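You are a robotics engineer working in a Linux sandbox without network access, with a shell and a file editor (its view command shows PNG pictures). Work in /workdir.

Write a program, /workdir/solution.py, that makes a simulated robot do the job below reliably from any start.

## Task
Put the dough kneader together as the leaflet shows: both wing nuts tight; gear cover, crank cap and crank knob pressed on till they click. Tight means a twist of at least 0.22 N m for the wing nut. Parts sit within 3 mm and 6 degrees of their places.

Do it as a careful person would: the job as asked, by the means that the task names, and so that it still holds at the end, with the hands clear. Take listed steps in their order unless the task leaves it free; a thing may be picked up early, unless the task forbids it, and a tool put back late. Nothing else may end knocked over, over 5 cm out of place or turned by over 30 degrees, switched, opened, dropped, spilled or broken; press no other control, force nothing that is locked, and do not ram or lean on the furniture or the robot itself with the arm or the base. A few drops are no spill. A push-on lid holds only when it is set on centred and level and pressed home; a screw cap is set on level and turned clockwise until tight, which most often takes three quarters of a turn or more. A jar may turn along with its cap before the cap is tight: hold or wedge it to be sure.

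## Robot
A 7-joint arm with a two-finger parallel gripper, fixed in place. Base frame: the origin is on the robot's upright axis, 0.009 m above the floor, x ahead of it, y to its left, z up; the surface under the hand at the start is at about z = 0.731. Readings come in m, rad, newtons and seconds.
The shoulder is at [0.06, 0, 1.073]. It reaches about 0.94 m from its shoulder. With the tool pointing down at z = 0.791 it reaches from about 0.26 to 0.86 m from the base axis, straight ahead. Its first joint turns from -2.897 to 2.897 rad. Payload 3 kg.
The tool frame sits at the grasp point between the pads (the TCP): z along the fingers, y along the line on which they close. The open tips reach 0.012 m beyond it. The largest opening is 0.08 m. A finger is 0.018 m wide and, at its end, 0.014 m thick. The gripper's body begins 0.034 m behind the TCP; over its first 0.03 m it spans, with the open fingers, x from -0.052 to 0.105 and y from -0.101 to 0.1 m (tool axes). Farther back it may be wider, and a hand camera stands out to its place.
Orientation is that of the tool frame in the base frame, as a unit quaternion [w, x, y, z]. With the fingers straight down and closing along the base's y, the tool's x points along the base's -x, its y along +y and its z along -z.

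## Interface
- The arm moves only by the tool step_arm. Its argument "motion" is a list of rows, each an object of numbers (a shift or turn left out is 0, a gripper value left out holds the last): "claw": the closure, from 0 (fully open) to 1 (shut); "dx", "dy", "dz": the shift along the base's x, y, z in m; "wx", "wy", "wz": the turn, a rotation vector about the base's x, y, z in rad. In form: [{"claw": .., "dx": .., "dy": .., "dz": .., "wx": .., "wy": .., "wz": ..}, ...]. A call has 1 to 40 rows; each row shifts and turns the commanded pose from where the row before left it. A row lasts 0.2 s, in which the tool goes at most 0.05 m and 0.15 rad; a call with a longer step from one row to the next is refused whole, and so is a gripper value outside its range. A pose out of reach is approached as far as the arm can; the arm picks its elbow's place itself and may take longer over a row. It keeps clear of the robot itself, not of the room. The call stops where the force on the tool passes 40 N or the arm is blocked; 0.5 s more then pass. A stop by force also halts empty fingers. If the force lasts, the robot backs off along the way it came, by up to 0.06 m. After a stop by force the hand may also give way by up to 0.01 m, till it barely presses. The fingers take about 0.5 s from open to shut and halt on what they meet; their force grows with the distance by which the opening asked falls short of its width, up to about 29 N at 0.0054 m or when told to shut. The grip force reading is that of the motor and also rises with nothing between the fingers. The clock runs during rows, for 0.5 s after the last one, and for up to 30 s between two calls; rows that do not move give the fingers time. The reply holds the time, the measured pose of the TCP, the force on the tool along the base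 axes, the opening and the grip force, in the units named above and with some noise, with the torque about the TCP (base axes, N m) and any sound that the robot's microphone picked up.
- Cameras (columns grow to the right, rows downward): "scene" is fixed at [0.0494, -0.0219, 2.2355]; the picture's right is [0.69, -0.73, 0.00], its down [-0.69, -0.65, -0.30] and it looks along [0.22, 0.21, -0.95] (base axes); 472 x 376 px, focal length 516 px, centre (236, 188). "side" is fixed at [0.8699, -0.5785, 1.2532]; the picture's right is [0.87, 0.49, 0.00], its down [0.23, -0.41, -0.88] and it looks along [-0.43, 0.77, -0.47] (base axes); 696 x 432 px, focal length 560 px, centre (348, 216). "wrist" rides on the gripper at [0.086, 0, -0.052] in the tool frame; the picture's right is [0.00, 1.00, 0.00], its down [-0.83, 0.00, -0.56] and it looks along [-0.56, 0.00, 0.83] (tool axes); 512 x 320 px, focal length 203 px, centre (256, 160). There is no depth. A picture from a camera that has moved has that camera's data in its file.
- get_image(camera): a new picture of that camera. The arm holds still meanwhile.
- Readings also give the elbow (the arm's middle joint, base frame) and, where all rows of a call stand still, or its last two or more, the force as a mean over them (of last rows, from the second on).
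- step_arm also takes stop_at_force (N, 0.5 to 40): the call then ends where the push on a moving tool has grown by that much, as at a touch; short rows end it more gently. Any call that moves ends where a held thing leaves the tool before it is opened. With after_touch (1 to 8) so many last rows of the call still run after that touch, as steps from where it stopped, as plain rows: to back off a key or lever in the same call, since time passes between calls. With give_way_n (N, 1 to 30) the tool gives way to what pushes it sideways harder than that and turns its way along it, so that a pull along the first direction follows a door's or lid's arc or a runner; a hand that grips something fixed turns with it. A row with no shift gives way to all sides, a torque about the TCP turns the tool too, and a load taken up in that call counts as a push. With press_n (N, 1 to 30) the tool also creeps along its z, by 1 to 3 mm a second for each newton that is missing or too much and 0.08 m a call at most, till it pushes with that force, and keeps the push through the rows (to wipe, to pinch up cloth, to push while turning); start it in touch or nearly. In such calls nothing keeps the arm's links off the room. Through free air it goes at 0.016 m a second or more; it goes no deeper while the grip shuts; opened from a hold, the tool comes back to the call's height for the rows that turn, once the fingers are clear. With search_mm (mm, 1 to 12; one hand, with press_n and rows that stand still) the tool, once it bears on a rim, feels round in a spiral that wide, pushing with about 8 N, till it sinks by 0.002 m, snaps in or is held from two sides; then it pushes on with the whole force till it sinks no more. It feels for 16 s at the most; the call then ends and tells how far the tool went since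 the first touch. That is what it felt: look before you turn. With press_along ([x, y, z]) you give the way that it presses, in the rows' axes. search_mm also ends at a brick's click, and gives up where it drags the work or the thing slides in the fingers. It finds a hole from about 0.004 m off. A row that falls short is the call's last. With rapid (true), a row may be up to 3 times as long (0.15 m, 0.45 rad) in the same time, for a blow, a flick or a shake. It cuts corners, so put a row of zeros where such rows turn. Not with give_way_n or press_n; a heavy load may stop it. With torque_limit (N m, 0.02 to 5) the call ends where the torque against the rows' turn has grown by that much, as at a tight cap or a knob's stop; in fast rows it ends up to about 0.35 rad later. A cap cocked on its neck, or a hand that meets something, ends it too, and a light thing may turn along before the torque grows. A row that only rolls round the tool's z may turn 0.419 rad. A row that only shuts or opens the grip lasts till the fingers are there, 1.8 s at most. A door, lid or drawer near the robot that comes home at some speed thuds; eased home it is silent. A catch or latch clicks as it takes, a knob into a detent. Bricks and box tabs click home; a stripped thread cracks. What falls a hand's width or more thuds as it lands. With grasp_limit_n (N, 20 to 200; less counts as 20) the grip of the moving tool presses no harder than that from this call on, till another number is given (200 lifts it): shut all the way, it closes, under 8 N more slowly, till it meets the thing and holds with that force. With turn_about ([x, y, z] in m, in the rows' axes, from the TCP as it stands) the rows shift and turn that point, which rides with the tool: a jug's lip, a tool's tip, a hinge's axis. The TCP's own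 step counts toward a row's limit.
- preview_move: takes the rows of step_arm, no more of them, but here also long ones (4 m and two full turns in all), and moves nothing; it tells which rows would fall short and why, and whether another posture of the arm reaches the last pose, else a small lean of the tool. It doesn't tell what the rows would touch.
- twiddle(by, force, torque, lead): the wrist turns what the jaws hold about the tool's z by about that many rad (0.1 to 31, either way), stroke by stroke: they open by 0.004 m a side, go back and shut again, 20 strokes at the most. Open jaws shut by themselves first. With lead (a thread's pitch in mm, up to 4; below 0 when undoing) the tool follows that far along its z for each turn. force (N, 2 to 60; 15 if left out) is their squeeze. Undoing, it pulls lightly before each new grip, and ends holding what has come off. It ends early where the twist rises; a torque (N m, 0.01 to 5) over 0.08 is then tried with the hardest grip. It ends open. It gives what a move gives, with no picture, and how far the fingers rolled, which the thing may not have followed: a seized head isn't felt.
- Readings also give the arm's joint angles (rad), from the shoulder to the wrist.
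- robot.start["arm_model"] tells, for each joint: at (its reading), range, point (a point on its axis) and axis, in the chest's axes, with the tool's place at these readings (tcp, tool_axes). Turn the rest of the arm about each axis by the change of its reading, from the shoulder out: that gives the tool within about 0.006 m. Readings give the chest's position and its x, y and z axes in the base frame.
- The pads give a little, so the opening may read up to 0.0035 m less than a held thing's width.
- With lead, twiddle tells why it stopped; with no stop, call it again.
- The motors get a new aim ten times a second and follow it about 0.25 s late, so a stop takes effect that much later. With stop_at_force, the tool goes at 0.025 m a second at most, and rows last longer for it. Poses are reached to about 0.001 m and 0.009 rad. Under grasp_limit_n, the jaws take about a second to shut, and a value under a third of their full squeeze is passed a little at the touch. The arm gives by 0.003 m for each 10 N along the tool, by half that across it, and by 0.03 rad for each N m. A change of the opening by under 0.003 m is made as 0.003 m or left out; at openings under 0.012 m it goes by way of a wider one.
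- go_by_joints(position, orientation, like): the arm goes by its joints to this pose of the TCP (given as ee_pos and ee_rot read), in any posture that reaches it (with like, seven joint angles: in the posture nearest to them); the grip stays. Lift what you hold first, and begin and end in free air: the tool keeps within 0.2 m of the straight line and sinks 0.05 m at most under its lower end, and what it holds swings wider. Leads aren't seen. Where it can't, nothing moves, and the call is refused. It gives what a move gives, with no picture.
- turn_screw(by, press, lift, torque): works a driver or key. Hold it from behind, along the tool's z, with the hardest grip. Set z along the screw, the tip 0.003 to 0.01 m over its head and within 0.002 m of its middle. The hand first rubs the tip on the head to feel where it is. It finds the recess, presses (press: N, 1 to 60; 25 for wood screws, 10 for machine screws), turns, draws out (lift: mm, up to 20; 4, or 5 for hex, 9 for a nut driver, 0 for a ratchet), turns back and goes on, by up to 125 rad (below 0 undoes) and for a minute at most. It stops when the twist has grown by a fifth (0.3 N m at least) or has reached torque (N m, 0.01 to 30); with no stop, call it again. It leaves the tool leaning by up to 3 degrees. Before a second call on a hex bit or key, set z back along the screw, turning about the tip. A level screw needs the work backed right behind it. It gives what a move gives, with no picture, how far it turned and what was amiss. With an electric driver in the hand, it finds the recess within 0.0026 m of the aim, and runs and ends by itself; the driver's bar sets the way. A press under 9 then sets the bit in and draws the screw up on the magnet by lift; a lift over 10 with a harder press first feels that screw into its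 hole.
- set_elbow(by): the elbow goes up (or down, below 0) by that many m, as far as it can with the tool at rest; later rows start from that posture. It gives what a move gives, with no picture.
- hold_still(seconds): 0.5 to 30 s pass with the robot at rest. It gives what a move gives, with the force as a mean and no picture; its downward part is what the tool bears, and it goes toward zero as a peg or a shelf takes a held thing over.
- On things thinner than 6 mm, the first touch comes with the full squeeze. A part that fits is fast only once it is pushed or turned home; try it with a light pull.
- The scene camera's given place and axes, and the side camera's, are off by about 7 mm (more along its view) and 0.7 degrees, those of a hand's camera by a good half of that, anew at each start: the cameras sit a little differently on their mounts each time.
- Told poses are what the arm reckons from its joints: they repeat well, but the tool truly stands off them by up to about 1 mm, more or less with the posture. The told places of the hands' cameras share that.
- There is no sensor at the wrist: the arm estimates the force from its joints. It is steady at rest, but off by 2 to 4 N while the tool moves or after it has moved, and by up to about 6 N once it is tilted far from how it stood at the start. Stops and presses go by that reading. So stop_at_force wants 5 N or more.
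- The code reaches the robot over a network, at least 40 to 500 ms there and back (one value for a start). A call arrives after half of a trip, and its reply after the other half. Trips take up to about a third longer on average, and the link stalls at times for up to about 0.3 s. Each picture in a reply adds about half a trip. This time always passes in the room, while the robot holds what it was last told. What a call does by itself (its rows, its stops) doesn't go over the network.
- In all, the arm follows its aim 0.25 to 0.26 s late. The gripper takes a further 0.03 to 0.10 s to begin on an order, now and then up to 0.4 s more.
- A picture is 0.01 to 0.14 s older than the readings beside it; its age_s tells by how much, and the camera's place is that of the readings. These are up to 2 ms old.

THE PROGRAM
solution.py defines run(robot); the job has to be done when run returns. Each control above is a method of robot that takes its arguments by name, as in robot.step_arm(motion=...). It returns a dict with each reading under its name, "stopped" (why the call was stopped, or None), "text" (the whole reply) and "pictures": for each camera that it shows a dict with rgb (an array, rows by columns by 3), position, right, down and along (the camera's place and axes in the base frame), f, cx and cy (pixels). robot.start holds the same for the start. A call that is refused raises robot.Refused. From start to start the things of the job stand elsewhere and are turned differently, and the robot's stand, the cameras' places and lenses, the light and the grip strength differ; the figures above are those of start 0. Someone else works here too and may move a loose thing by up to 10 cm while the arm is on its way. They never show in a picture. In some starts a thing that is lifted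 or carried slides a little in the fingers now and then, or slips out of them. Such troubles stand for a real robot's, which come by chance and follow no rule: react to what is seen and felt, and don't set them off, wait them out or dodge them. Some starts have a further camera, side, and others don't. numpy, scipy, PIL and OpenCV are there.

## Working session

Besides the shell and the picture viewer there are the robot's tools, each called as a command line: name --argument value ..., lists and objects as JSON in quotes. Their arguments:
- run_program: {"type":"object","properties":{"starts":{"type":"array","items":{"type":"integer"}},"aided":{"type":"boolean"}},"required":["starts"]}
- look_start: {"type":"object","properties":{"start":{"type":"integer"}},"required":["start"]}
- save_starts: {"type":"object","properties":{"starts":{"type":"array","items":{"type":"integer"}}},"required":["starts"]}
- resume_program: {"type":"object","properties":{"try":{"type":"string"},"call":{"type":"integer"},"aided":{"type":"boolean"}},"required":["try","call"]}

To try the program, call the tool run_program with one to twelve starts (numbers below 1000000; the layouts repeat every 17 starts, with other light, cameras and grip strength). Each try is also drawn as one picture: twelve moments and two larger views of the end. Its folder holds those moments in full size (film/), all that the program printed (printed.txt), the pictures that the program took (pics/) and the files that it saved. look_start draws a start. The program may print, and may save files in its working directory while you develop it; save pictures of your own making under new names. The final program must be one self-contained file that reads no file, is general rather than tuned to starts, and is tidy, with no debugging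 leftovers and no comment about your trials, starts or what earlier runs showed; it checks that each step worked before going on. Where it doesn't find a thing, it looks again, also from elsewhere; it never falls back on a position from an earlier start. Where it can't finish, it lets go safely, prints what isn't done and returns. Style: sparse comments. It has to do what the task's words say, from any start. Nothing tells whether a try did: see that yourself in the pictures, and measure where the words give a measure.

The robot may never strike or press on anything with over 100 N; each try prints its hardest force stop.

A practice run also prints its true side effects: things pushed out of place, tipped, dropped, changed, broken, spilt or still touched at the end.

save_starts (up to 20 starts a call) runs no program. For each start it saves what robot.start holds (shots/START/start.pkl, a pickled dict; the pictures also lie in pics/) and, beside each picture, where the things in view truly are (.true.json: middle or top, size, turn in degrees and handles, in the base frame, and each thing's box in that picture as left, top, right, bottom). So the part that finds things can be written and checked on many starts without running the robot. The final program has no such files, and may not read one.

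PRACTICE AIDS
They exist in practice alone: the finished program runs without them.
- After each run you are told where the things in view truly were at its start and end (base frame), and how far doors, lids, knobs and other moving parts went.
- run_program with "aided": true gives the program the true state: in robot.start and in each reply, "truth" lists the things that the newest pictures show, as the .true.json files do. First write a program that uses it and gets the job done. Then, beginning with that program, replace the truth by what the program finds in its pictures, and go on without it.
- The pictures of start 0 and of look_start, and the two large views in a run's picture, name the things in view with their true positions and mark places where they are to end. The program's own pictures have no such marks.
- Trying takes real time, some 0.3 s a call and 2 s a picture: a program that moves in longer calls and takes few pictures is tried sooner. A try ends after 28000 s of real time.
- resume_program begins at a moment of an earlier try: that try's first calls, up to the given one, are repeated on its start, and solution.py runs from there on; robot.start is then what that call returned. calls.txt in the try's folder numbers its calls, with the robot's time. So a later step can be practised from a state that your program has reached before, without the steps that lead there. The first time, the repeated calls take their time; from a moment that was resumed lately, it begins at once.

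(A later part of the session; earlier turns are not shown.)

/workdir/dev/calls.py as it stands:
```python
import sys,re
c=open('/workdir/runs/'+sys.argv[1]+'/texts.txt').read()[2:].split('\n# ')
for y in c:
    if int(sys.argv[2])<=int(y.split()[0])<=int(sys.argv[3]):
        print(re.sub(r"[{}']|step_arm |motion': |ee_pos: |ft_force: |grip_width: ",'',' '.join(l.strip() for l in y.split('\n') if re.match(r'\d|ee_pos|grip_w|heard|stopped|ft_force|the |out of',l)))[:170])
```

```bash
cd /workdir && cat src/h_handle.py
```

```text
# ---------------------------------------------------------------- taking and leaving things

class Grip:
    """A place to pinch (mm). The pads meet the part at z, with the grasp point further back;
    the tips have to stay above the height ledge."""

    def __init__(self, z, back, width, count=24, phase=0.0, x=0, r=0, y=0, slope=0.0, ledge=-99, cost=0):
        self.back, self.width, self.ledge, self.cost = back * MM, width * MM, ledge * MM, cost
        self.frames = [shift(x * MM) @ spin(phase + k * TURN / count) @ pose(vec(r, y, z) * MM, (slope, 0, 0))
                       for k in range(count)]


GRIPS = dict(
    bowl=[Grip(81, 4, 4, y=-80, slope=0.17), Grip(81, 4, 4, y=80, slope=-0.17)],
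    shaft=[Grip(114, 4, 10, 6, np.pi / 6), Grip(55, 7, 10, 6, np.pi / 6, cost=8), Grip(16, 6, 22, cost=12)],
    blade=[Grip(43, 6, 22), Grip(12, 6, 4, 3, r=26, cost=12), Grip(12, 6, 4, 3, np.pi, r=-26, cost=12)],
    sleeve=[Grip(94, 4, 20), Grip(55, 6, 20, cost=8), Grip(15, 6, 20, cost=12)],
    bridge=[Grip(4, 4, 58, 2), Grip(4, 8, 58, 2, cost=1)], washer=[Grip(0.8, 6.2, 16)],
    bush=[Grip(12.5, 8.5, 26), Grip(8, 6, 16, slope=np.pi / 2, cost=4)],
    nut=[Grip(6, 8, 16, 2), Grip(7.5, 7, 15, slope=np.pi / 2, cost=12)]
    + [Grip(14, 6, 35.5, 2, np.pi / 2 + skew, cost=1 + 12 * abs(skew)) for skew in (0, -0.33, 0.33)],
    gear=[Grip(14, 7.5, 22, ledge=8), Grip(5, 8, 48, cost=8)],
    pinion=[Grip(28, 5, 15), Grip(31, 8, 15, cost=1), Grip(43, 7, 10, 6, np.pi / 6, cost=3), Grip(53, 8, 7, cost=12),
            Grip(12, 6, 24, cost=8), Grip(28.5, 7, 57, slope=np.pi / 2, cost=8)],
    cover=[Grip(z, 6, 58, 2, x=x, cost=abs(x - 10) / 10 + (22 - z) / 5) for x in (-18, 10, 40) for z in (22, 8)]
    + [Grip(15.7, 3, 31.5, 2, x=10, y=-24 * side, slope=side * np.pi / 2, cost=3) for side in (-1, 1)],
    dripper=[Grip(38, 8.5, 35), Grip(27, 6, 35, cost=4)], rod=[Grip(75, 8, 18), Grip(45, 8, 8, cost=8)],
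    knob=[Grip(23, 4, 26), Grip(17, 6, 34, slope=np.pi / 2, cost=4)],
    crank=[Grip(7, 7.5, 22, 2), Grip(5, 8.5, 14, 2, x=36, cost=2), Grip(4, 5, 8, 2, x=36, slope=np.pi / 2, cost=3)],
    cap=[Grip(5.5, 8.5, 18), Grip(6, 7, 12, slope=np.pi / 2, cost=4)])
LEANS = np.radians((-45, -40, -35, -30, -22, -15, -8, 0, 8, 15, 22, 30, 35, 40, 45))
TILTS = Rotation.from_rotvec([(x, y, 0) for x in np.arange(-1, 1.01, 0.1) for y in np.arange(-1.25, 1.26, 0.05)
                              if np.hypot(x, y) < 1.26]).as_matrix()
FLATTEST = 0.3
MAKESHIFTS = [(-0.4, 0), (-0.2, 0), (0.2, 0), (0.4, 0), (0, -5 * MM), (0, 5 * MM)]
TIPPY = dict(shaft=12, sleeve=12, dripper=35, rod=35, washer=20, bridge=8)
BLOCKED = 100


def barred(strain):
    return strain if strain < BLOCKED else np.inf


class Grasp:
    """A hand at a thing, where the thing will then be in the hand, and how far up the pads it will reach."""

    def __init__(self, hand, hold, width, bite, cost):
        self.hand, self.hold, self.width, self.bite = hand, hold, width, bite
        self.cost = cost + 20 * ramp(bite, 4 * MM, -1 * MM)
        self.opening = min(width + 0.014, 0.08)


def hands_at(grip, T):
    """Hands whose pads lie flat on the grip's faces, with a cost for leaning."""
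    for at in (T @ frame for frame in grip.frames):
        upright = T[2, 2] > 0.9
        if abs(at[2, 1]) > 0.6:
            continue
        if not upright:
            at = at @ pose(turn=(0, np.arctan2(at[2, 0], at[2, 2]), 0))
        for lean in LEANS:
            cost = 6 * abs(lean) + bool(lean) if upright else 20 * at[2, 1] ** 2
            yield at @ pose(turn=(0, -lean, 0)), grip.cost + cost


def off_floor(hand, tips, floor):
    """The hand, moved so that its tips clear the floor, and how far it had to go up."""
    lack = max(floor - lowest(hand, tips), 0)
    if abs(hand[2, 0]) > 0.2:
        hand = hand @ shift(np.clip(lack / hand[2, 0], -5 * MM, 5 * MM))
    lack = max(floor - lowest(hand, tips), 0)
    return shift(z=lack) @ hand, lack


def bite_of(cloud, hand, width):
    x, y, z = apply(inv(hand), cloud).T
    return 12 * MM + min(z[(abs(x) < 9 * MM) & (abs(side * y - width / 2) < 2.5 * MM)].max(initial=-1) for side in (-1, 1))


def leaving_pose(thing, hold):
    """The best pose in which a hand can leave its load on the level z = 0, and how far from good it is."""
    kind, hands = thing.kind, np.r_[TILTS, [hold[:3, :3].T]]
    hand_ups = hands[:, 2]
    ups = hand_ups @ hold[:3, :3]
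    bottoms = (ups @ kind.shape.cloud.T).min(1)
    drops = np.zeros(len(hands))
    for boxes, gap in ((finger_boxes(0.04), 1 * MM), (BODY, 5 * MM)):
        low = (boxes * hand_ups[:, None, None]).min(2).sum(2).min(1)
        drops = np.maximum(drops, gap - low + hand_ups @ hold[:3, 3] + bottoms)
    rests = vec(*[norm(tilt_of(rest)) for rest in kind.rests[kind.name in ("dripper", "rod"):]])
    off = abs(np.arccos(ups[:, 2:].clip(-1, 1)) - rests) / np.where(rests, 0.7, min(kind.tipping, 0.7))
    costs = ((0.4 * off + 0.9 * off.clip(0, 1.1) ** 3 + (0.9 + 0.2 * thing.set_downs) * (rests - rests.min())).min(1)
             + (drops / 0.035) ** 2 + 0.2 * abs(hand_ups[:, 1]) + 9 * (hand_ups[:, 2] < FLATTEST))
    k = costs.argmin()
    T = pose(turn=Rotation.from_matrix(hands[k] @ hold[:3, :3]).as_rotvec())
    return pose((*-apply(T, kind.middle)[:2], drops[k] - bottoms[k])) @ T, costs[k]


class Handler(Bench):
    def strain(self, points, T, opening):
        """How awkward it is to bring the hand to T; BLOCKED or more if it can't be done."""
        if not in_reach(T) or T[2, 2] < FLATTEST:
            return 10 * BLOCKED
        corners, above = apply(T, BODY_CORNERS), T @ shift(z=0.045)
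        gap = (corners[:, 2] - self.ground.floor(corners)).min() - 1 * MM
        for hand in [T, T @ shift(z=0.02)] + [shift(z=z) @ above for z in (0, 0.04, 0.08)]:
            gap = min(gap, room(points, hand, hand_boxes(opening)))
            if gap < -1 * MM:
                return BLOCKED * (1 + ramp(gap, 0, -0.02))
        forearm = Forearm(T)
        gap = min(gap, forearm.room(points, self.table + 0.02) / 2)
        kink = ramp(T[2, 2], 0.99, 0.92) * max(ramp(forearm.bend, 0.3, -0.05), ramp(abs(forearm.roll - 0.785), 2.55, 2.9))
        return (BLOCKED * (ramp(gap, 3 * MM, -1 * MM) ** 3 + kink ** 2) + 3 * ramp(gap, 0.02, 0) ** 2
                + 0.1 * (roll_of(T) - 0.5) ** 2 + 2 * abs(radius(T[:3, 3]) - 0.5))

    def grasps_of(self, thing, makeshifts):
        """A makeshift is a sideways tilt, which the thing follows as the fingers shut, and a step back."""
        kind, T, cloud = thing.kind, thing.T, thing.cloud
        if not kind.period:
            T = T @ spin(np.arctan2(T[2, 1], T[2, 0]))
        bottom = cloud[:, 2].min()
        propped = kind.name in ("washer", "bridge") and 12 * MM < bottom - self.table < 24 * MM
        for grip in GRIPS[kind.name]:
            tips = finger_boxes(grip.width + 0.014)
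            under = np.vstack([box_corners(*box) for box in tips[::3]])
            least = max(bottom - propped * 8 * MM, T[2, 3] + grip.ledge if T[2, 2] > 0.9 else 0, self.table)
            for at, cost in hands_at(grip, T):
                if propped and kind.name == "washer":
                    cost += 20 * abs(at[:3, 1] @ self.base.T[:3, 1])
                for twist, step in makeshifts:
                    tipping = at @ pose(turn=(np.clip(twist, -0.016 / grip.width, 0.016 / grip.width), 0, 0)) @ inv(at)
                    hand = tipping @ at @ shift(step, 0, grip.back)
                    floor = max(least, self.ground.floor(apply(hand, under)).max()) + 1 * MM
                    hand, raised = off_floor(hand, tips, floor)
                    square = inv(tipping) @ hand
                    if (raised < 0.0135 - grip.back and abs((inv(at) @ square)[0, 3]) < 8 * MM and in_reach(hand)
                            and room(cloud, square, hand_boxes(grip.width + 5 * MM)) > 0):
                        bite = bite_of(cloud, hand, grip.width) if raised else 0.01
                        if bite > -1.5 * MM:
                            yield Grasp(hand, inv(square) @ thing.T, grip.width, bite,
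                                        cost + (2 * raised + abs(step)) / MM + 40 * abs(twist))

    def choose_grasp(self, thing, goals, points):
        """The best grasp, and whether it can take the thing straight to one of the goals."""
        others, name, best = self.obstacles(thing), thing.kind.name, ((None, False), 3 * BLOCKED)

        @functools.cache
        def taking(grasp):
            if room(points, grasp.hand, finger_boxes(grasp.width)) < -1 * MM:
                return np.inf
            return barred(self.strain(points, grasp.hand, grasp.opening))

        def effort(plan):
            grasp, direct = plan
            if taking(grasp) == np.inf:
                return np.inf
            if not direct:
                return taking(grasp) + 20 * leaving_pose(thing, grasp.hold)[1]
            placing = cheapest(goals, lambda goal: self.strain(others, goal @ inv(grasp.hold), grasp.width + 0.008))
            return taking(grasp) + barred(placing[1])

        for makeshifts in ([(0, 0)], MAKESHIFTS):
            plans = []
            for grasp in self.grasps_of(thing, makeshifts):
                cost = grasp.cost + 8 * sum(alike(grasp.hand, T, 0.01, 0.3) for T in thing.misses)
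                plans.append(((grasp, False), cost + 10 + TIPPY.get(name, 0)))
                if grasp.hold[2, 2] > FLATTEST and (name != "nut" or grasp.hold[2, 2] > 0.999 and grasp.width < 0.02):
                    plans.append(((grasp, True), cost + 50 * (1 - grasp.hold[2, 2]) - 3))
            best = min(best, cheapest(plans, effort), key=second)
            if best[1] < 35:
                break
        (g, d), c = best; log('  grasp', thing.kind.name, '%.1f' % c, g and '%s cost %.1f roll %.2f lean %.0f w %.0f' % (show(g.hold), g.cost, roll_of(g.hand), np.degrees(norm(tilt_of(g.hand))), g.width * 1000), d)
        return best[0]

    def in_place(self, thing, view):
        """False if one picture shows that the thing is not where it should be."""
        kind = thing.kind
        T, edges = fit(kind.shape, thing.T, self.seeing([view], thing), (2, 2, 0.2, 0, 0, 1))
        log('  in place', thing.kind.name, show(inv(thing.T) @ T), '%.2f' % (edges / thing.kind.typical))
        return not edges or edges > 0.55 * kind.typical and alike(T, thing.T, (3.5 if kind.name == "bowl" else 2) * MM, 0.1)

    def take(self, thing, grasp):
        arm = self.arm
        depth = apply(grasp.hold, thing.kind.shape.cloud)[:, 2].max()
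        above = reachable(grasp.hand @ shift(z=min(depth, 0.03) + 0.027))
        thing.misses.append(grasp.hand)
        self.travel(above, grasp.opening)
        if norm(thing.middle - self.doubted) > 2 * MM and not self.in_place(thing, arm.look()):
            self.doubted, thing.misses = thing.middle, []
            raise Trouble(f"the {thing.kind.name} has moved")
        arm.settle(grasp.hand, tolerance=0.5 * MM)
        if not alike(arm.hand, grasp.hand, 3 * MM, 0.05):
            log('  blocked', show(inv(grasp.hand) @ arm.hand), extra(arm))
            tips = np.outer((1, -1), (0, grasp.opening / 2 + 7 * MM, 0)) - 12 * MM * UP
            self.felt = np.r_[self.felt, apply(arm.hand, tips)]
            arm.line(above)
            raise Trouble("something is in the way of the fingers")
        if grasp.bite < 2 * MM:
            arm.press(5)
        elif arm.stopped:
            arm.line(shift(z=0.5 * MM) @ arm.hand)
        arm.jaws(0)
        log('  closed', '%.1f' % (grasp.bite * 1000), arm.width, arm.force, show(inv(grasp.hand) @ arm.hand))
        if arm.width < max(grasp.width - 6 * MM, 1 * MM) or arm.width > grasp.width + 3 * MM:
            arm.jaws(grasp.opening)
            arm.line(above)
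            raise Trouble("the fingers missed the part")
        self.held, self.felt, arm.loaded = thing, self.felt[:0], True
        thing.fallen, thing.misses, thing.not_at = False, [], []
        self.hold = self.pinch = pose((inv(arm.hand) @ grasp.hand)[:3, 3] * (1, 0, 1)) @ grasp.hold
        arm.follow([reachable(shift(z=z * MM) @ arm.aim) for z in (2, 5, 9, 14, 20, 29, 41, 55, 55)])
        self.track()

    def track(self):
        """Sees how the load sits in the hand now."""
        kind, (view,) = self.held.kind, self.seeing([self.arm.look()], self.held)
        slack = (0.3, 0.5, 4, 0.7, 2, 6 if kind.period or kind.name == "bowl" else 0)
        fine, coarse = (1.5, 1, 0.7, 0.7), (3, 2, 1, 0.7)
        starts = [(self.pinch, fine, 0.03), (self.pinch, np.geomspace(10, 0.7, 8), 0.02), (self.hold, fine, 0.01)]
        starts += [(shift(z=z * MM) @ self.hold, coarse, 0) for z in (-7, -3, 3)]
        tries = [(*fit(kind.shape, view.hand @ hold, [view], slack, sigmas, view.hand), bonus)
                 for hold, sigmas, bonus in starts]
        T, edges, _ = max(tries, key=lambda found: found[1] + found[2])
        log('   track', show(inv(view.hand) @ T @ inv(self.pinch)), np.array([t[1] for t in tries]), self.arm.width)
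        if edges > 0.45 * kind.typical:
            self.hold = inv(view.hand) @ T
        return view

    def let_go(self):
        arm, thing = self.arm, self.held
        depth = apply(self.hold, thing.kind.shape.cloud)[:, 2].max()
        thing.T, self.held, arm.loaded = arm.hand @ self.hold, None, False
        arm.follow([arm.hand] * 3, min(arm.width + 0.01, 0.08))
        arm.withdraw(min(depth, 0.03) + 0.03)

    def grounded(self, thing):
        """The thing's pose, lowered onto the table."""
        return shift(z=self.ground.floor(thing.middle) - thing.cloud[:, 2].min()) @ thing.T

    def free_spot(self, points):
        """A pose for the load on a bare part of the table, where it can be taken again."""
        kind, ground = self.held.kind, self.ground
        rest = leaving_pose(self.held, self.hold)[0]
        cloud, grip = apply(rest, kind.shape.cloud), GRIPS[kind.name][0]
        span = norm(cloud[:, :2]).max() + 0.03 * ramp(rest[2, 2], 1, 0.9) + cloud[:, 2].min()
        mess = maximum_filter(cv2.GaussianBlur(ground.mess, (0, 0), 1), int(2 * (0.7 * span + 0.025) / ground.CELL))
        spots, mess = ground.grid[::8, ::8].reshape(-1, 3), mess[::8, ::8].ravel()
        spots = np.c_[spots[:, :2], ground.floor(spots)]
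        gaps = cKDTree(points[:, :2]).query(spots[:, :2])[0] - span
        costs = (10 * mess + 20 * ramp(gaps, 0.08, 0.01) ** 2 + 2 * norm(spots - self.arm.hand[:3, 3])
                 + 100 * ramp(abs(norm(spots[:, :2] - SHOULDER[:2]) - 0.55), 0.22, 0.4))

        def effort(T):
            leaving = self.strain(points, T @ inv(self.hold), self.arm.width + 0.01)
            if leaving >= BLOCKED:
                return 3 * leaving
            spot = apply(T, kind.middle)
            spot[2] = ground.floor(spot)
            hands = [leaning(spot + 0.02 * UP, np.arctan2(T[1, 2], T[0, 2]) + np.pi, 0.52)] if rest[2, 2] < 0.7 else [
                standing(spot, yaw_of(T)) @ frame @ shift(z=grip.back) for frame in grip.frames[::len(grip.frames) // 2]]
            return leaving + min(BLOCKED / 2, *(self.strain(points, hand, 0.08) for hand in hands))

        T, cost = cheapest([(standing(spots[k], yaw) @ rest, costs[k])
                            for k in np.argsort(costs)[:250] for yaw in np.arange(12) * TURN / 12], effort)
        log('  spot', show(inv(self.base.T) @ T), '%.1f' % cost, 'hand lean %.0f' % np.degrees(norm(tilt_of(T @ inv(self.hold)))))
        return T

    def put_down(self, points):
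        thing, hand = self.held, self.free_spot(points) @ inv(self.hold)
        self.travel(reachable(shift(z=0.03) @ hand))
        self.arm.line(shift(z=-1 * MM) @ hand, 2 * MM, stop_at_force=7)
        self.let_go()
        thing.T, thing.fallen = self.grounded(thing), thing.T[2, 2] < 0.99
        thing.set_downs += 1

    def drag(self, thing):
        """Draws a thing that can't be taken towards open ground, with the shut fingers on its top."""
        self.felt = self.felt[:0]
        arm, points, cloud, floor = self.arm, self.obstacles(thing), thing.cloud, self.ground.floor
        tree, ways, plans = cKDTree(points[:, :2]), [], []
        for way in at_height(polygon(0.04, 16), 0):
            gaps = vec(*[tree.query((cloud + part * way)[:, :2])[0].min() for part in (0.3, 0.6, 1)])
            around = thing.middle + way + at_height(polygon(thing.kind.size + 0.02, 12), 0)
            uphill = np.mean(floor(around) > max(floor(cloud).max(), cloud[:, 2].min() + 4 * MM))
            again = sum(norm((thing.middle + way - T[:3, 3])[:2]) < 0.02 for T in thing.misses)
            brink = ramp(self.ground.at(self.ground.inland, thing.middle + way), 0.04, 0)
            ways.append((way, 20 * (ramp(gaps, 0.1, 0) ** 3).sum() + 60 * uphill + 20 * again + 100 * brink ** 2
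                         + 250 * ramp(abs(radius(thing.middle + way) - 0.52), 0.22, 0.42)))
        rim = (min(cloud, key=radius) - thing.top) * (1, 1, 0)
        for share, roll, lean in itertools.product((0, 0.25, 0.45), np.arange(-6, 14) * np.pi / 12,
                                                   (-0.75, -0.6, -0.3, 0, 0.3, 0.6)):
            edge = leaning(thing.top + share * rim, bearing(thing.top) + roll, lean)
            plans += [((edge @ shift(np.sign(lean) * 9 * MM, 0, 12 * MM), way), cost + 10 * abs(lean) + 20 * share)
                      for way, cost in sorted(ways, key=second)[:4]]
        plan, cost = cheapest(plans, lambda plan: barred(max(self.strain(points, pose(part * plan[1]) @ plan[0], 0)
                                                             for part in (0, 1))))
        if plan is None:
            raise Trouble(f"the {thing.kind.name} can't be reached")
        hand, way = plan
        log('  drag', show(inv(thing.T) @ hand), way @ self.base.T[:3, :3] * 1000, '%.1f' % cost, 'roll %.2f' % roll_of(hand), Forearm(pose(way) @ hand).room(points, 0))
        thing.misses.append(hand)
        self.travel(reachable(shift(z=0.025) @ hand), 0)
        arm.follow(straight(arm.aim, hand, 2 * MM) + straight(hand, shift(z=-0.014) @ hand, 2 * MM), stop_at_force=7)
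        arm.line(pose(way) @ arm.aim, 2 * MM, press_n=7, press_along=[0, 0, -1])
        arm.line(reachable(shift(z=0.04) @ arm.aim))
        thing.T, thing.fallen = pose(way) @ thing.T, True

    def seize(self, thing, goals):
        """Takes the thing or else drags it; True if it is then held so that it can go to one of the goals."""
        grasp, direct = self.choose_grasp(thing, goals, self.obstacles(thing))
        if grasp:
            self.take(thing, grasp)
        else:
            self.drag(thing)
        return direct

    def fetch(self, thing, goals):
        """Takes the thing for one of the goals, setting it down on the way if need be."""
        for _ in range(5):
            self.locate(thing)
            if self.seize(thing, goals):
                return
            if self.held:
                self.put_down(self.obstacles())
        raise Trouble(f"the {thing.kind.name} can't be taken as it lies")
```

```bash
cd /workdir && cat src/g_bench.py
```

```text
# ---------------------------------------------------------------- finding the things

SURE, LIKELY = 0.88, 0.72
SURVEY = ((0, .1), (-.2, .12), (-.42, .1), (-.48, -.1), (-.3, -.16), (-.12, -.16), (.06, -.16), (.24, -.16),
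          (.45, -.15), (.52, .04), (.32, 0), (.16, .02), (.22, .27), (.42, .25))


class Thing:
    def __init__(self, kind):
        self.kind, self.T, self.merit = kind, None, 0
        self.fitted = self.fallen = False
        self.leads, self.not_at, self.misses, self.set_downs = [], [], [], 0

    @property
    def middle(self):
        return apply(self.T, self.kind.middle)

    @property
    def cloud(self):
        return apply(self.T, self.kind.shape.cloud)

    @property
    def top(self):
        return vec(*self.middle[:2], self.cloud[:, 2].max())


def overview(place, height=0.3):
    r = radius(place)
    out = r - np.clip(r - 0.05, 0.25, 0.61)
    return viewing(place, bearing(place), np.arctan2(out, height) - 0.597, np.hypot(out, height))


def thinned(points):
    points = points[np.argsort(-points[:, 2])]
    cells = np.floor(points / (3 * MM, 3 * MM, 8 * MM)) @ (1e7, 1e3, 1)
    return points[np.unique(cells, return_index=True)[1]]


class Bench:
    """Knows where the things are and moves the hand between them."""

    def __init__(self, robot):
        self.arm = Arm(robot)
        self.things = [Thing(kind) for kind in KINDS.values()
                       for _ in range(2 if kind.name in ("sleeve", "nut", "washer") else 1)]
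        self.base, self.held = self.things[0], None
        self.hold = self.pinch = np.eye(4)
        self.felt, self.props, self.doubted = np.zeros((0, 3)), [], np.zeros(3)
        self.table = self.stations = self.ground = None

    def part(self, name, fitted=True):
        return next((thing for thing in self.things
                     if thing.kind.name == name and (thing.fitted == fitted or thing is self.base)), None)

    def lying(self, *but):
        return [thing for thing in self.things if thing.T is not None and thing is not self.held and thing not in but]

    def obstacles(self, *but):
        clouds = [thing.cloud for thing in self.lying(*but)]
        return thinned(np.vstack([self.felt, self.ground.fence] + self.props + clouds))

    def skyline(self):
        return max(thing.top[2] for thing in self.lying())

    def seeing(self, views, *things):
        """The views, told what may hide these things in them."""
        for view in views:
            view.covers = [(other.kind.shape, other.T) for other in self.lying(*things)]
            if self.held and self.held not in things:
                view.covers.append((self.held.kind.shape, view.hand @ self.hold))
        return views

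    def bulk(self, opening=None):
        """Boxes round the hand and what it holds."""
        boxes = np.r_[hand_boxes(self.arm.width), finger_boxes(opening or self.arm.width)]
        if self.held:
            load = apply(self.hold, self.held.kind.shape.cloud)
            boxes = np.r_[boxes, [(load.min(0), load.max(0))]]
        return boxes

    def travel(self, T, opening=None):
        """Goes up as far as need be, across and down to T; by touch where the way down is tight."""
        arm, points, boxes = self.arm, self.obstacles(), self.bulk(opening)

        def clear(hand, boxes=BODY):
            return (min(room(points, hand, boxes), Forearm(hand).room(points, self.table + 0.06)) > 0.015
                    and lowest(hand, BODY) > self.table + 0.06)

        far = norm((T - arm.aim)[:2, 3]) > 0.12
        floor = 0.02 + (self.skyline() if far else self.table)
        for top in max(arm.aim[2, 3], T[2, 3]) + np.arange(0, 0.4, 0.01):
            ends = reachable(at_level(arm.aim, top)), reachable(at_level(T, top))
            if (min(lowest(end, boxes) for end in ends) > floor
                    and all(clear(hand, boxes) for hand in swing(*ends, 0.025, 0.2))):
                break
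        stride, turn = (0.035, 0.13) if self.held else (0.06, 0.3)
        low = [ends[1], *itertools.takewhile(clear, straight(ends[1], T, 0.01))][-1]
        near = reachable(at_level(T, min(top, low[2, 3] + 0.04)))
        path = straight(arm.aim, ends[0], 0.03) + [ends[0]] + swing(*ends, stride, turn) + [ends[1]]
        path += straight(ends[1], near, 0.025) + straight(near, low, 0.01) + [low] * 2
        done = arm.follow(list(map(reachable, path)), opening, rapid=not self.held)
        if done and T[2, 2] < 0.9:
            arm.raise_elbow()
        if done and not alike(low, T, 1 * MM, 0.01):
            log('   tight', show(inv(T) @ low))
            done = arm.line(T, 4 * MM, stop_at_force=12)
        if not done:
            log('   travel stopped', extra(arm), show(inv(T) @ arm.hand), arm.reply['joint angles'])
        if not done and not alike(arm.hand, T, 0.01, 0.05):
            raise Trouble("the arm was stopped on its way")
        arm.trust(0.3)

    def look_from(self, T):
        """A picture from well above the things."""
        self.arm.follow(swing(self.arm.aim, T, 0.08, 0.33) + [T] * 3, 0.08, rapid=True)
        self.arm.raise_elbow()
        return self.arm.look()

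    def circle(self, place):
        """Close pictures from three sides of a place."""
        arm, points, views = self.arm, self.obstacles(), []
        opening = None if self.held else 0.08
        rolls = (-1.2, 0, 1.2) if radius(place) > 0.81 else (-1.3, 0.8, 2.9)
        for roll in rolls[::1 if roll_of(arm.aim) < rolls[1] else -1]:
            for rise in np.arange(0.04, 0.3, 0.01):
                hand = reachable(standing(place + UP * rise, bearing(place) + roll))
                if room(points, hand, self.bulk(opening)) > 0.02 and hand[2, 3] > self.table + 0.07:
                    break
            self.travel(hand, opening)
            views.append(arm.look())
        arm.raise_elbow()
        return views

    def plausible(self, thing, T):
        """Whether the thing can lie at T: on something, and not inside another thing."""
        cloud, middle = apply(T, thing.kind.shape.cloud[::3]), apply(T, thing.kind.middle)
        buried = max((other.kind.shape.hides(apply(inv(other.T), cloud), apply(inv(other.T), middle + UP)).mean()
                      for other in self.lying(thing)), default=0)
        highest = 0.2 if thing.fallen and norm((middle - self.base.middle)[:2]) < 0.15 else 0.026
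        return (-8 * MM < cloud[:, 2].min() - self.table < highest and buried < 0.9
                and not self.ground.at(self.ground.foreign, middle))

    def places(self, thing, views, rest):
        """Where the thing's tint shows: on the table, the base or, after a fall, the bridge."""
        grids, bridge = [self.ground.grid], self.part("bridge")
        if thing.fallen:
            grids += [level_grid(self.base.T @ shift(z=z * MM), (-0.15, 0.15), (-half, half), Ground.CELL)
                      for z, half in [(DECK, 0.09)] + [(BRIDGE_TOP, 0.04)] * bool(bridge)]
        places, merits = map(np.concatenate, zip(*[likely_places(thing.kind, views, grid, rest) for grid in grids]))
        return [place for place in places[np.argsort(-merits)] if not self.ground.at(self.ground.foreign, place)
                and all(norm((place - other)[:2]) > 0.02 for other in thing.not_at)]

    def search(self, thing, views):
        """The poses in which the views may show the thing, with their merits, best first."""
        kind, leads = thing.kind, []
        self.seeing(views, thing)
        for rests, tries in ((kind.rests[:1], 30), (kind.rests[1:], 5)):
            for place in self.places(thing, views, rests[0])[:tries] if rests else []:
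                if leads and leads[0][1] > SURE:
                    break
                T, merit = max((identify(kind, place, views, rest) for rest in rests), key=second)
                if merit > 0.5 and self.plausible(thing, T):
                    leads = sorted(leads + [(T, merit)], key=second, reverse=True)
        return leads[:3]

    def look_over(self, places):
        """Pictures from above of these places on the table."""
        height = max(0.3, self.skyline() - self.table + 0.15)
        self.arm.line(reachable(at_level(self.arm.aim, max(self.arm.aim[2, 3], self.table + height - 0.1))), 0.03)
        return [self.look_from(overview(place, height)) for place in places]

    def survey(self):
        """Finds the base, the seat of the camera and then all the parts."""
        arm, base = self.arm, self.base
        views = [View(picture, np.eye(4), 0.08 if name == "wrist" else None)
                 for name, picture in arm.robot.start["pictures"].items()]
        grid = level_grid(shift(z=0.74), (-0.3, 0.95), (-0.9, 0.9), 0.01)
        for place in likely_places(base.kind, views, grid)[0][:3]:
            views = [self.look_from(viewing(place, bearing(place) + roll, lean, 0.36))
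                     for roll, lean in ((-1.5, -0.1), (0, -0.2), (1.5, -0.1), (3, -0.3))]
            place = [*likely_places(base.kind, views, grid)[0], place][0]
            base.T, base.merit = identify(base.kind, place, views, np.eye(4))
            log('base', show(base.T), base.merit)
            if base.merit > 0.5:
                break
        else:
            raise Trouble("the base is nowhere to be seen")
        facing = bearing(place) - np.pi / 2
        base.T = standing(base.T[:3, 3], facing + wrap(yaw_of(base.T) - facing, np.pi))
        self.table = base.T[2, 3]
        self.stations = apply(base.T, at_height(SURVEY, 0))
        self.take_stock(views + self.look_over(self.stations))
        for thing in self.things:
            if thing.merit < SURE:
                with contextlib.suppress(Trouble):
                    self.locate(thing)
        self.note_props()

    def note_props(self):
        """The pegs and bars on which parts stand stay behind on the boards."""
        for thing in self.lying():
            if thing.kind.name in PROPS and thing.T[2, 3] > self.table + 5 * MM and thing.T[2, 2] > 0.98:
                yaw = yaw_of(thing.T if thing.kind.period else self.base.T)
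                self.props.append(apply(standing(thing.T[:3, 3], yaw), PROPS[thing.kind.name].cloud))

    def take_stock(self, views):
        base = self.base
        base.T = calibrate(self.arm.seat, base.kind.shape, base.T, views)
        self.table, self.ground = base.T[2, 3], Ground(base.T)
        for thing in self.things[1:]:
            (thing.T, thing.merit), *thing.leads = self.search(thing, views) or [(None, 0)]
            log(thing.kind.name, thing.T is not None and show(inv(base.T) @ thing.T), '%.2f' % thing.merit)
            if thing.kind.name == "cover":
                self.ground.chart(self.seeing(views))

    def examine(self, thing, views):
        """The thing's pose and merit in close views of the place where it should be."""
        kind = thing.kind
        self.seeing(views, thing)
        T, merit = refine(kind, thing.T, views, 6)
        log('  closeup', kind.name, show(inv(thing.T) @ T), '%.2f' % merit)
        if merit < SURE or T[2, 2] < 0.99 or thing.fallen:
            place = vec(*thing.middle[:2], max(self.table, thing.cloud[:, 2].min() - 8 * MM))
            tries = [(T, merit)] + [identify(kind, place, views, rest) for rest in kind.rests]
            enough = min(max(tries, key=second)[1], 0.8)
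            T, merit = max(tries, key=lambda found: (found[1] >= enough, evidence(kind, found[0], views)))
            log('  rescan', kind.name, show(inv(self.base.T) @ T), '%.2f' % merit, np.array([m for _, m in tries]))
        T = levelled(kind, T, views)
        return keyed(kind, T, views) if kind.name in HEXES else T, merit

    def confirm(self, thing):
        """Whether close pictures show the thing about where it is thought to be."""
        for _ in range(2):
            T, thing.merit = self.examine(thing, self.circle(thing.top))
            if thing.merit < LIKELY or not self.plausible(thing, T):
                break
            moved = norm(apply(T, thing.kind.middle) - thing.middle)
            self.move(thing, T)
            if moved < 0.015:
                return True
        return False

    def locate(self, thing):
        """Looks closely at a thing, and further and further round if it has gone."""
        rounds = [self.stations + 0.02 * k * heading(2 * k) for k in (1, 2, 3)]
        leads, thing.leads = thing.leads, []
        if thing.T is not None:
            leads = [(thing.T, thing.merit)] * bool(thing.merit) + leads
            rounds.insert(0, at_height(thing.middle[:2] + polygon(0.09, 4, bearing(thing.middle)), self.table))
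        while leads or rounds:
            if leads:
                self.move(thing, leads.pop(0)[0])
                if self.confirm(thing):
                    return
                thing.not_at += [thing.middle] * (len(rounds) < 3)
            else:
                leads = self.search(thing, self.look_over(rounds.pop(0)))
                log('  searched', thing.kind.name, [(show(inv(self.base.T) @ T), '%.2f' % m) for T, m in leads])
        thing.not_at = []
        raise Lost(f"the {thing.kind.name} is nowhere to be seen")

    def move(self, thing, T):
        """Notes a new pose; what is fitted moves with the base."""
        if thing is self.base:
            T = standing(T[:3, 3], yaw_of(thing.T) + wrap(yaw_of(T) - yaw_of(thing.T), np.pi))
            self.table = T[2, 3]
            for part in self.things:
                if part.fitted:
                    part.T = T @ inv(thing.T) @ part.T
        thing.T = T
```

```bash
cd /workdir && python3 dev/calls.py 029_start48 630 642 | cut -c1-420; echo; python3 dev/calls.py 029_start39 660 668 | cut -c1-420
```

```text
630 get_image camera: wrist
631 15, rapid: True [0.2416, 0.4068, 0.9397] [1.3, -0.6, -0.6] 0.0799
632 get_image camera: wrist
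633 18, rapid: True [0.2423, 0.408, 0.934] [1.2, -2.0, 0.7] 0.016
634 9, stop_at_force: 12 [0.2421, 0.4076, 0.9085] [1.0, -1.6, 0.1] 0.016
635 7, stop_at_force: 7 [0.2425, 0.4076, 0.9036] [0.3, -1.3, -0.3] 0.016 stopped in row 6: the force on the tool changed by as much as was asked; the commanded pose now l
636 10, press_n: 20, press_along: [0, 0, -1] [0.2422, 0.4076, 0.9029] [-2.7, -7.6, 19.7] 0.016
637 10, press_n: 30, press_along: [0, 0, -1] [0.2422, 0.4077, 0.9014] [-4.3, -10.5, 28.8] 0.016
638 10, press_n: 30, press_along: [0, 0, -1] [0.2422, 0.4077, 0.9014] [-4.7, -11.4, 31.4] 0.016
639 6 [0.2422, 0.4077, 0.9014] [1.1, -1.1, 1.2] 0.016 stopped in row 2: the force on the tool passed its limit at 54 N (the readings are from after the stop); the command
640 15 [0.2421, 0.4079, 0.9408] [0.9, -0.3, -0.3] 0.016
641 11, rapid: True [0.2417, 0.4076, 0.9491] [-0.3, -0.5, -0.2] 0.0801
642 get_image camera: wrist

660 4, stop_at_force: 12 [0.3821, 0.4126, 0.9055] [0.8, -0.6, -1.5] 0.016
661 4, stop_at_force: 12 [0.3821, 0.4132, 0.9061] [1.1, 0.7, -0.2] 0.016
662 7, stop_at_force: 7 [0.382, 0.4133, 0.9004] [1.0, -0.7, 0.2] 0.016 stopped in row 6: the force on the tool changed by as much as was asked; the commanded pose now lie
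663 10, press_n: 20, press_along: [0, 0, -1] [0.3821, 0.4133, 0.8997] [-3.6, -7.0, 20.0] 0.016
664 10, press_n: 30, press_along: [0, 0, -1] [0.3823, 0.4133, 0.897] [-3.2, -10.1, 31.3] 0.016
665 10, press_n: 30, press_along: [0, 0, -1] [0.3823, 0.4133, 0.897] [-3.1, -9.9, 31.0] 0.016
666 6 [0.3819, 0.413, 0.8972] [-0.8, -1.0, 1.6] 0.016 stopped in row 2: the force on the tool passed its limit at 44 N (the readings are from after the stop); the command
667 15 [0.3828, 0.4134, 0.9361] [1.2, -0.4, -0.2] 0.016
668 12, rapid: True [0.3812, 0.4129, 0.945] [0.0, -0.1, -0.5] 0.08
```

```bash
cd /workdir && python3 dev/calls.py 029_start44 686 693 | cut -c1-300; echo; python3 dev/calls.py 029_start46 649 658 | cut -c1-300; for r in runs/029_*; do echo $r; awk '/STEP 10 /,/STEP 11 /' $r/log.txt | grep -E 'press|thumb|PLACED|firm' | cut -c1-150; done
```

```text
686 9, stop_at_force: 12 [0.4419, 0.3718, 0.9036] [-0.9, -2.3, 3.8] 0.0163
687 7, stop_at_force: 7 [0.442, 0.3719, 0.898] [-1.6, -0.6, 4.1] 0.0163 stopped in row 7: the force on the tool changed by as much as was asked; the commanded pose now li
688 10, press_n: 20, press_along: [0, 0, -1] [0.4419, 0.372, 0.8972] [-5.4, -5.1, 19.8] 0.0163
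689 10, press_n: 30, press_along: [0, 0, -1] [0.4418, 0.3719, 0.8962] [-9.4, -8.1, 29.7] 0.0163
690 10, press_n: 30, press_along: [0, 0, -1] [0.4418, 0.3719, 0.8962] [-9.4, -8.4, 29.8] 0.0163
691 7 [0.4415, 0.3717, 0.8962] [-2.3, -0.8, 4.9] 0.0163 stopped in row 1: the force on the tool passed its limit at 40 N (the readings are from after the stop); the comma
692 15 [0.4418, 0.3718, 0.9361] [-1.4, 0.6, 0.7] 0.0163
693 12, rapid: True [0.4415, 0.3712, 0.9443] [-1.9, -1.2, 1.5] 0.0799

649 get_image camera: wrist
650 4, stop_at_force: 12 [0.4198, 0.4492, 0.9147] [0.5, 0.2, -2.2] 0.0249
651 19, stop_at_force: 7 [0.4195, 0.4483, 0.8834] [0.3, -0.7, 0.7] 0.0249 stopped in row 16: the force on the tool changed by as much as was asked; the commanded pose now
652 get_image camera: wrist
653 6, press_n: 12, press_along: [0, 0, -1] [0.42, 0.4487, 0.8816] [-1.5, -2.3, 11.5] 0.0249
654 6, press_n: 18, press_along: [0, 0, -1] [0.4199, 0.449, 0.8794] [-2.8, -4.1, 16.7] 0.0249
655 6, press_n: 24, press_along: [0, 0, -1] [0.4194, 0.449, 0.877] [0.8, -0.8, -0.8] 0.0249 stopped in row 3: the force on the tool passed its limit at 51 N (the readings
656 3 [0.4195, 0.4491, 0.877] [0.5, -0.9, -0.4] 0.0348
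657 5 [0.4196, 0.4489, 0.9022] [0.4, -0.8, -2.7] 0.0348
658 10, rapid: True [0.4201, 0.4487, 0.9229] [0.2, 0.2, -1.4] 0.0801
runs/029_start34
  press 12 [ 0.14 -0.48  0.13] yaw -0.4 tilt [-1.2  0.4] [-3.4 -2.3 12.9] 
  PLACED bush [ 0.61  0.7  -1.18] 5.727452856309038e-08 0.8536272899708968
runs/029_start36
  press 12 [0.22 0.45 2.75] yaw 0.3 tilt [-0.   0.9] [-1.8  0.2 11.7] 
  press 18 [0.31 0.58 2.75] yaw 0.2 tilt [0.1 0.8] [-3.  -1.2 16.1] 
  press 24 [ 0.69  0.76 -0.25] yaw 0.2 tilt [0.1 0.8] [-2.2 -3.5 22.8] 
  PLACED bush [0.14 0.59 0.16] 5.7300614765654026e-08 0.9767414697076574
runs/029_start37
  press 12 [-1.03  0.32  1.37] yaw 0.5 tilt [-0.   0.2] [-4.1  1.1 11.6] 
  press 18 [-1.03  0.32  1.27] yaw 0.5 tilt [-0.   0.2] [-5.6 -1.  18.2] 
  press 24 [-1.01  0.42  1.27] yaw 0.5 tilt [-0.   0.2] [-6.5 -2.2 22.4] 
  press 30 [-1.11  0.44  1.27] yaw 0.5 tilt [-0.   0.2] [-5.5 -3.2 27.6] 
  PLACED bush [0.15 0.28 1.06] 3.9749683046886184 0.9508287412726499
runs/029_start39
  press 12 [0.91 0.48 3.83] yaw 0.1 tilt [0.  0.2] [-0.7 -3.9 12.4] 
  press 18 [0.94 0.53 1.43] yaw 0.2 tilt [0.2 0.1] [-1.4 -4.7 15.7] 
  press 24 [ 1.31  0.63 -0.57] yaw 0.2 tilt [-0.1 -0.1] [-3.7 -5.2 23.1] 
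  thumb 20 [ 0.34 -0.03 -6.18] yaw 0.0 tilt [ 0.  -0.4] [-3.6 -7.  20. ] 
  thumb 30 [ 0.45 -0.2  -8.88] yaw 0.0 tilt [-0.  -0.5] [ -3.2 -10.1  31.3] 
  thumb 30 [ 0.45 -0.2  -8.88] yaw 0.0 tilt [-0.  -0.5] [-3.1 -9.9 31. ] 
  PLACED bush [0.65 0.73 0.11] 3.165823934617392 0.896251759980105
runs/029_start40
  press 12 [ 0.43 -0.11  4.18] yaw -0.3 tilt [0.1 0.3] [-3.  -0.5 11.3] 
  press 18 [0.52 0.12 2.68] yaw -0.3 tilt [0.1 0.2] [-4.7 -1.9 17.2] 
  press 24 [ 0.91  0.22 -0.12] yaw -0.2 tilt [0.2 0.3] [-5.4 -3.5 22.1] 
  PLACED bush [0.23 0.3  0.47] 5.728386427083497e-08 0.9488023252877219
runs/029_start42
  press 12 [ 0.32 -0.34  0.38] yaw 0.4 tilt [-0.  -0.3] [-0.5 -0.1 10.6] 
  PLACED bush [0.97 0.63 0.18] 4.38087095710784 0.8995865012028619
runs/029_start43
  press 12 [0.48 0.57 4.86] yaw 0.0 tilt [-0.4  0. ] [-0.3 -2.3 10.4] 
  press 18 [0.71 1.3  0.96] yaw 0.0 tilt [-0.4 -0. ] [-1.5 -4.9 17.6] 
  press 24 [ 0.74  1.36 -0.04] yaw 0.0 tilt [-0.5 -0.1] [-1.3 -4.  23.6] 
  thumb 20 [-0.46 -0.13 -6.25] yaw 0.0 tilt [ 0.  -0.3] [-4.  -8.7 19.5] 
  thumb 30 [-0.46 -0.13 -6.35] yaw 0.0 tilt [ 0.  -0.3] [ -6.5 -12.4  29.5] 
  thumb 30 [-0.46 -0.13 -6.35] yaw 0.0 tilt [ 0.  -0.3] [ -6.3 -12.3  29.6] 
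  PLACED bush [0.46 0.15 0.91] 5.728482382700923e-08 0.940007197660449
runs/029_start44
  press 12 [0.34 0.18 5.1 ] yaw 0.2 tilt [-0.2  0. ] [-2.5 -2.8 11.2] 
  press 18 [1.03 0.53 0.7 ] yaw -0.1 tilt [-0.1  0.1] [-2.3 -1.2 15. ] 
  press 24 [ 0.94  0.6  -0.4 ] yaw -0.2 tilt [0.  0.1] [-4.4 -3.5 22.3] 
  thumb 20 [ 0.2   0.39 -6.7 ] yaw 0.2 tilt [-0.2 -0.1] [-5.4 -5.1 19.8] 
  thumb 30 [ 0.05  0.39 -7.7 ] yaw 0.2 tilt [ 0.  -0.3] [-9.4 -8.1 29.7] 
  thumb 30 [ 0.05  0.39 -7.7 ] yaw 0.2 tilt [ 0.  -0.3] [-9.4 -8.4 29.8] 
  PLACED bush [0.18 0.52 0.32] 3.301804420153682 0.9612380503579405
runs/029_start46
  press 12 [-0.1   0.24  4.5 ] yaw 0.3 tilt [-0.8  0.2] [-1.5 -2.3 11.5] 
  press 18 [-0.41  0.29  2.3 ] yaw 0.3 tilt [-0.7  0.1] [-2.8 -4.1 16.7] 
  press 24 [-0.56 -0.27 -0.09] yaw 0.2 tilt [-1.   0.1] [ 0.8 -0.8 -0.8] stopped in row 3: the force on the tool passed its limit at 51 N (the reading
  PLACED bush [-0.01  0.61 -0.55] 5.730329945965227e-08 0.9621959574573893
runs/029_start47
  press 12 [-0.15  0.21 -0.05] yaw -0.1 tilt [-1.1  0.5] [-2.2  1.2  9.5] 
  PLACED bush [0.24 0.66 0.31] 2.9982829497917516 0.9350328021846587
runs/029_start48
  press 12 [-0.11  0.77  5.08] yaw 0.1 tilt [-0.5  0.1] [-1.  -4.6 11.8] 
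  press 18 [0.58 0.92 1.88] yaw 0.2 tilt [-0.4  0.1] [-1.7 -4.4 16. ] 
  press 24 [ 0.46  1.54 -0.82] yaw 0.3 tilt [-0.   0.2] [-3.2 -7.  23.1] 
  thumb 20 [ 0.22  0.   -5.96] yaw -0.2 tilt [ 0.1 -0.2] [-2.7 -7.6 19.7] 
  thumb 30 [ 0.3   0.05 -7.46] yaw -0.1 tilt [ 0.1 -0.3] [ -4.3 -10.5  28.8] 
  thumb 30 [ 0.3   0.05 -7.46] yaw -0.1 tilt [ 0.1 -0.3] [ -4.7 -11.4  31.4] 
  PLACED bush [-0.11  0.65  0.31] 5.730410076853201e-08 0.9676352609107097
runs/029_start50
  press 12 [-0.83  0.74  0.47] yaw 0.0 tilt [ 1.9 -0.4] [ 0.   6.8 11.1] 
  PLACED bush [-0.33 -0.48 -0.21] 5.7290635820764715e-08 0.8611111293131583
```

```bash
cd /workdir && sed -n '639p' runs/029_start48/calls.txt | cut -c1-1200; grep -n -A3 '^639' runs/029_start48/texts.txt | cut -c1-1500 | head -20; cat dev/harness.py
```

```text
639 1235.9 s step_arm


# ======== development harness
import pickle as _pk, time as _tm, re as _re, os as _os, resource as _rs
np.set_printoptions(precision=2,suppress=True,linewidth=200)
_LOG=open('log.txt','w')
def log(*a): print(*a,file=_LOG,flush=True)
def show(T): return f"{T[:3,3]*1000} yaw {np.degrees(yaw_of(T)):.1f} tilt {np.degrees(tilt_of(T)[:2]).round(1)}"
def extra(a): return ' | '.join(l for l in a.text.split('\n') if l.split(':')[0] not in ('t','ee_pos','ee_rot','ft_force','mean force','ft_torque','grip_width','grasp_force','joint angles','elbow','chest position','chest axes','stops so far') and not l.startswith('joints allow'))
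class Spy:
    def __init__(s,robot,n=0): s._r=robot;s.start=robot.start;s.Refused=robot.Refused;s.n=n;s.p=0;s.f=open('texts.txt','w')
    def __getattr__(s,name):
        fn=getattr(s._r,name)
        def call(**kw):
            o=fn(**kw);s.n+=1;s.p+=name=='get_image'
            print('#',s.n,name,{k:(len(v) if k=='motion' else v) for k,v in kw.items()},'\n',o.get('text'),file=s.f,flush=True)
            for l in o.get('text','').split('\n'):
                if 'sound' in l or 'heard' in l: log('   SOUND',s.n,l)
            return o
        return call
def save_state(b,tag):
    n=b.arm.robot.n
    d={k:v for k,v in vars(b).items() if k in ('table','stations','props')}
    _pk.dump(dict(**(dict(ground=vars(b.ground)) if tag=='survey' else {}),n=n,d=d,seat=b.arm.seat,aim=b.arm.aim,things=[{k:v for k,v in vars(t).items() if k!='kind'} for t in b.things]),open(f'state_{tag}.pkl','wb'))
    log('== state',tag,'call',n,'pic',b.arm.robot.p,'t',b.arm.reply['t'],'cpu %.0f'%_tm.process_time(),'MB',_rs.getrusage(0).ru_maxrss//1024,_tm.strftime('%H:%M:%S'))
def load_state(robot,run,tag,first=None):
    d=_pk.load(open(f'/workdir/runs/{run}/state_{tag}.pkl','rb'));b=Job(Spy(robot,d['n']));b.arm.seat[:]=d['seat'];b.arm.aim=d['aim']
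    b.ground=Ground(np.eye(4));vars(b.ground).update(_pk.load(open(f'/workdir/runs/{first or run}/state_survey.pkl','rb'))['ground']);vars(b).update(d['d'])
    for t,v in zip(b.things,d['things']): vars(t).update(v)
    return b
def steps(b,first=0,last=99):
    for k in range(first,min(last+1,len(STEPS))):
        log('STEP',k,STEPS[k].name);b.mount(*STEPS[k:k+2]);save_state(b,k)
```

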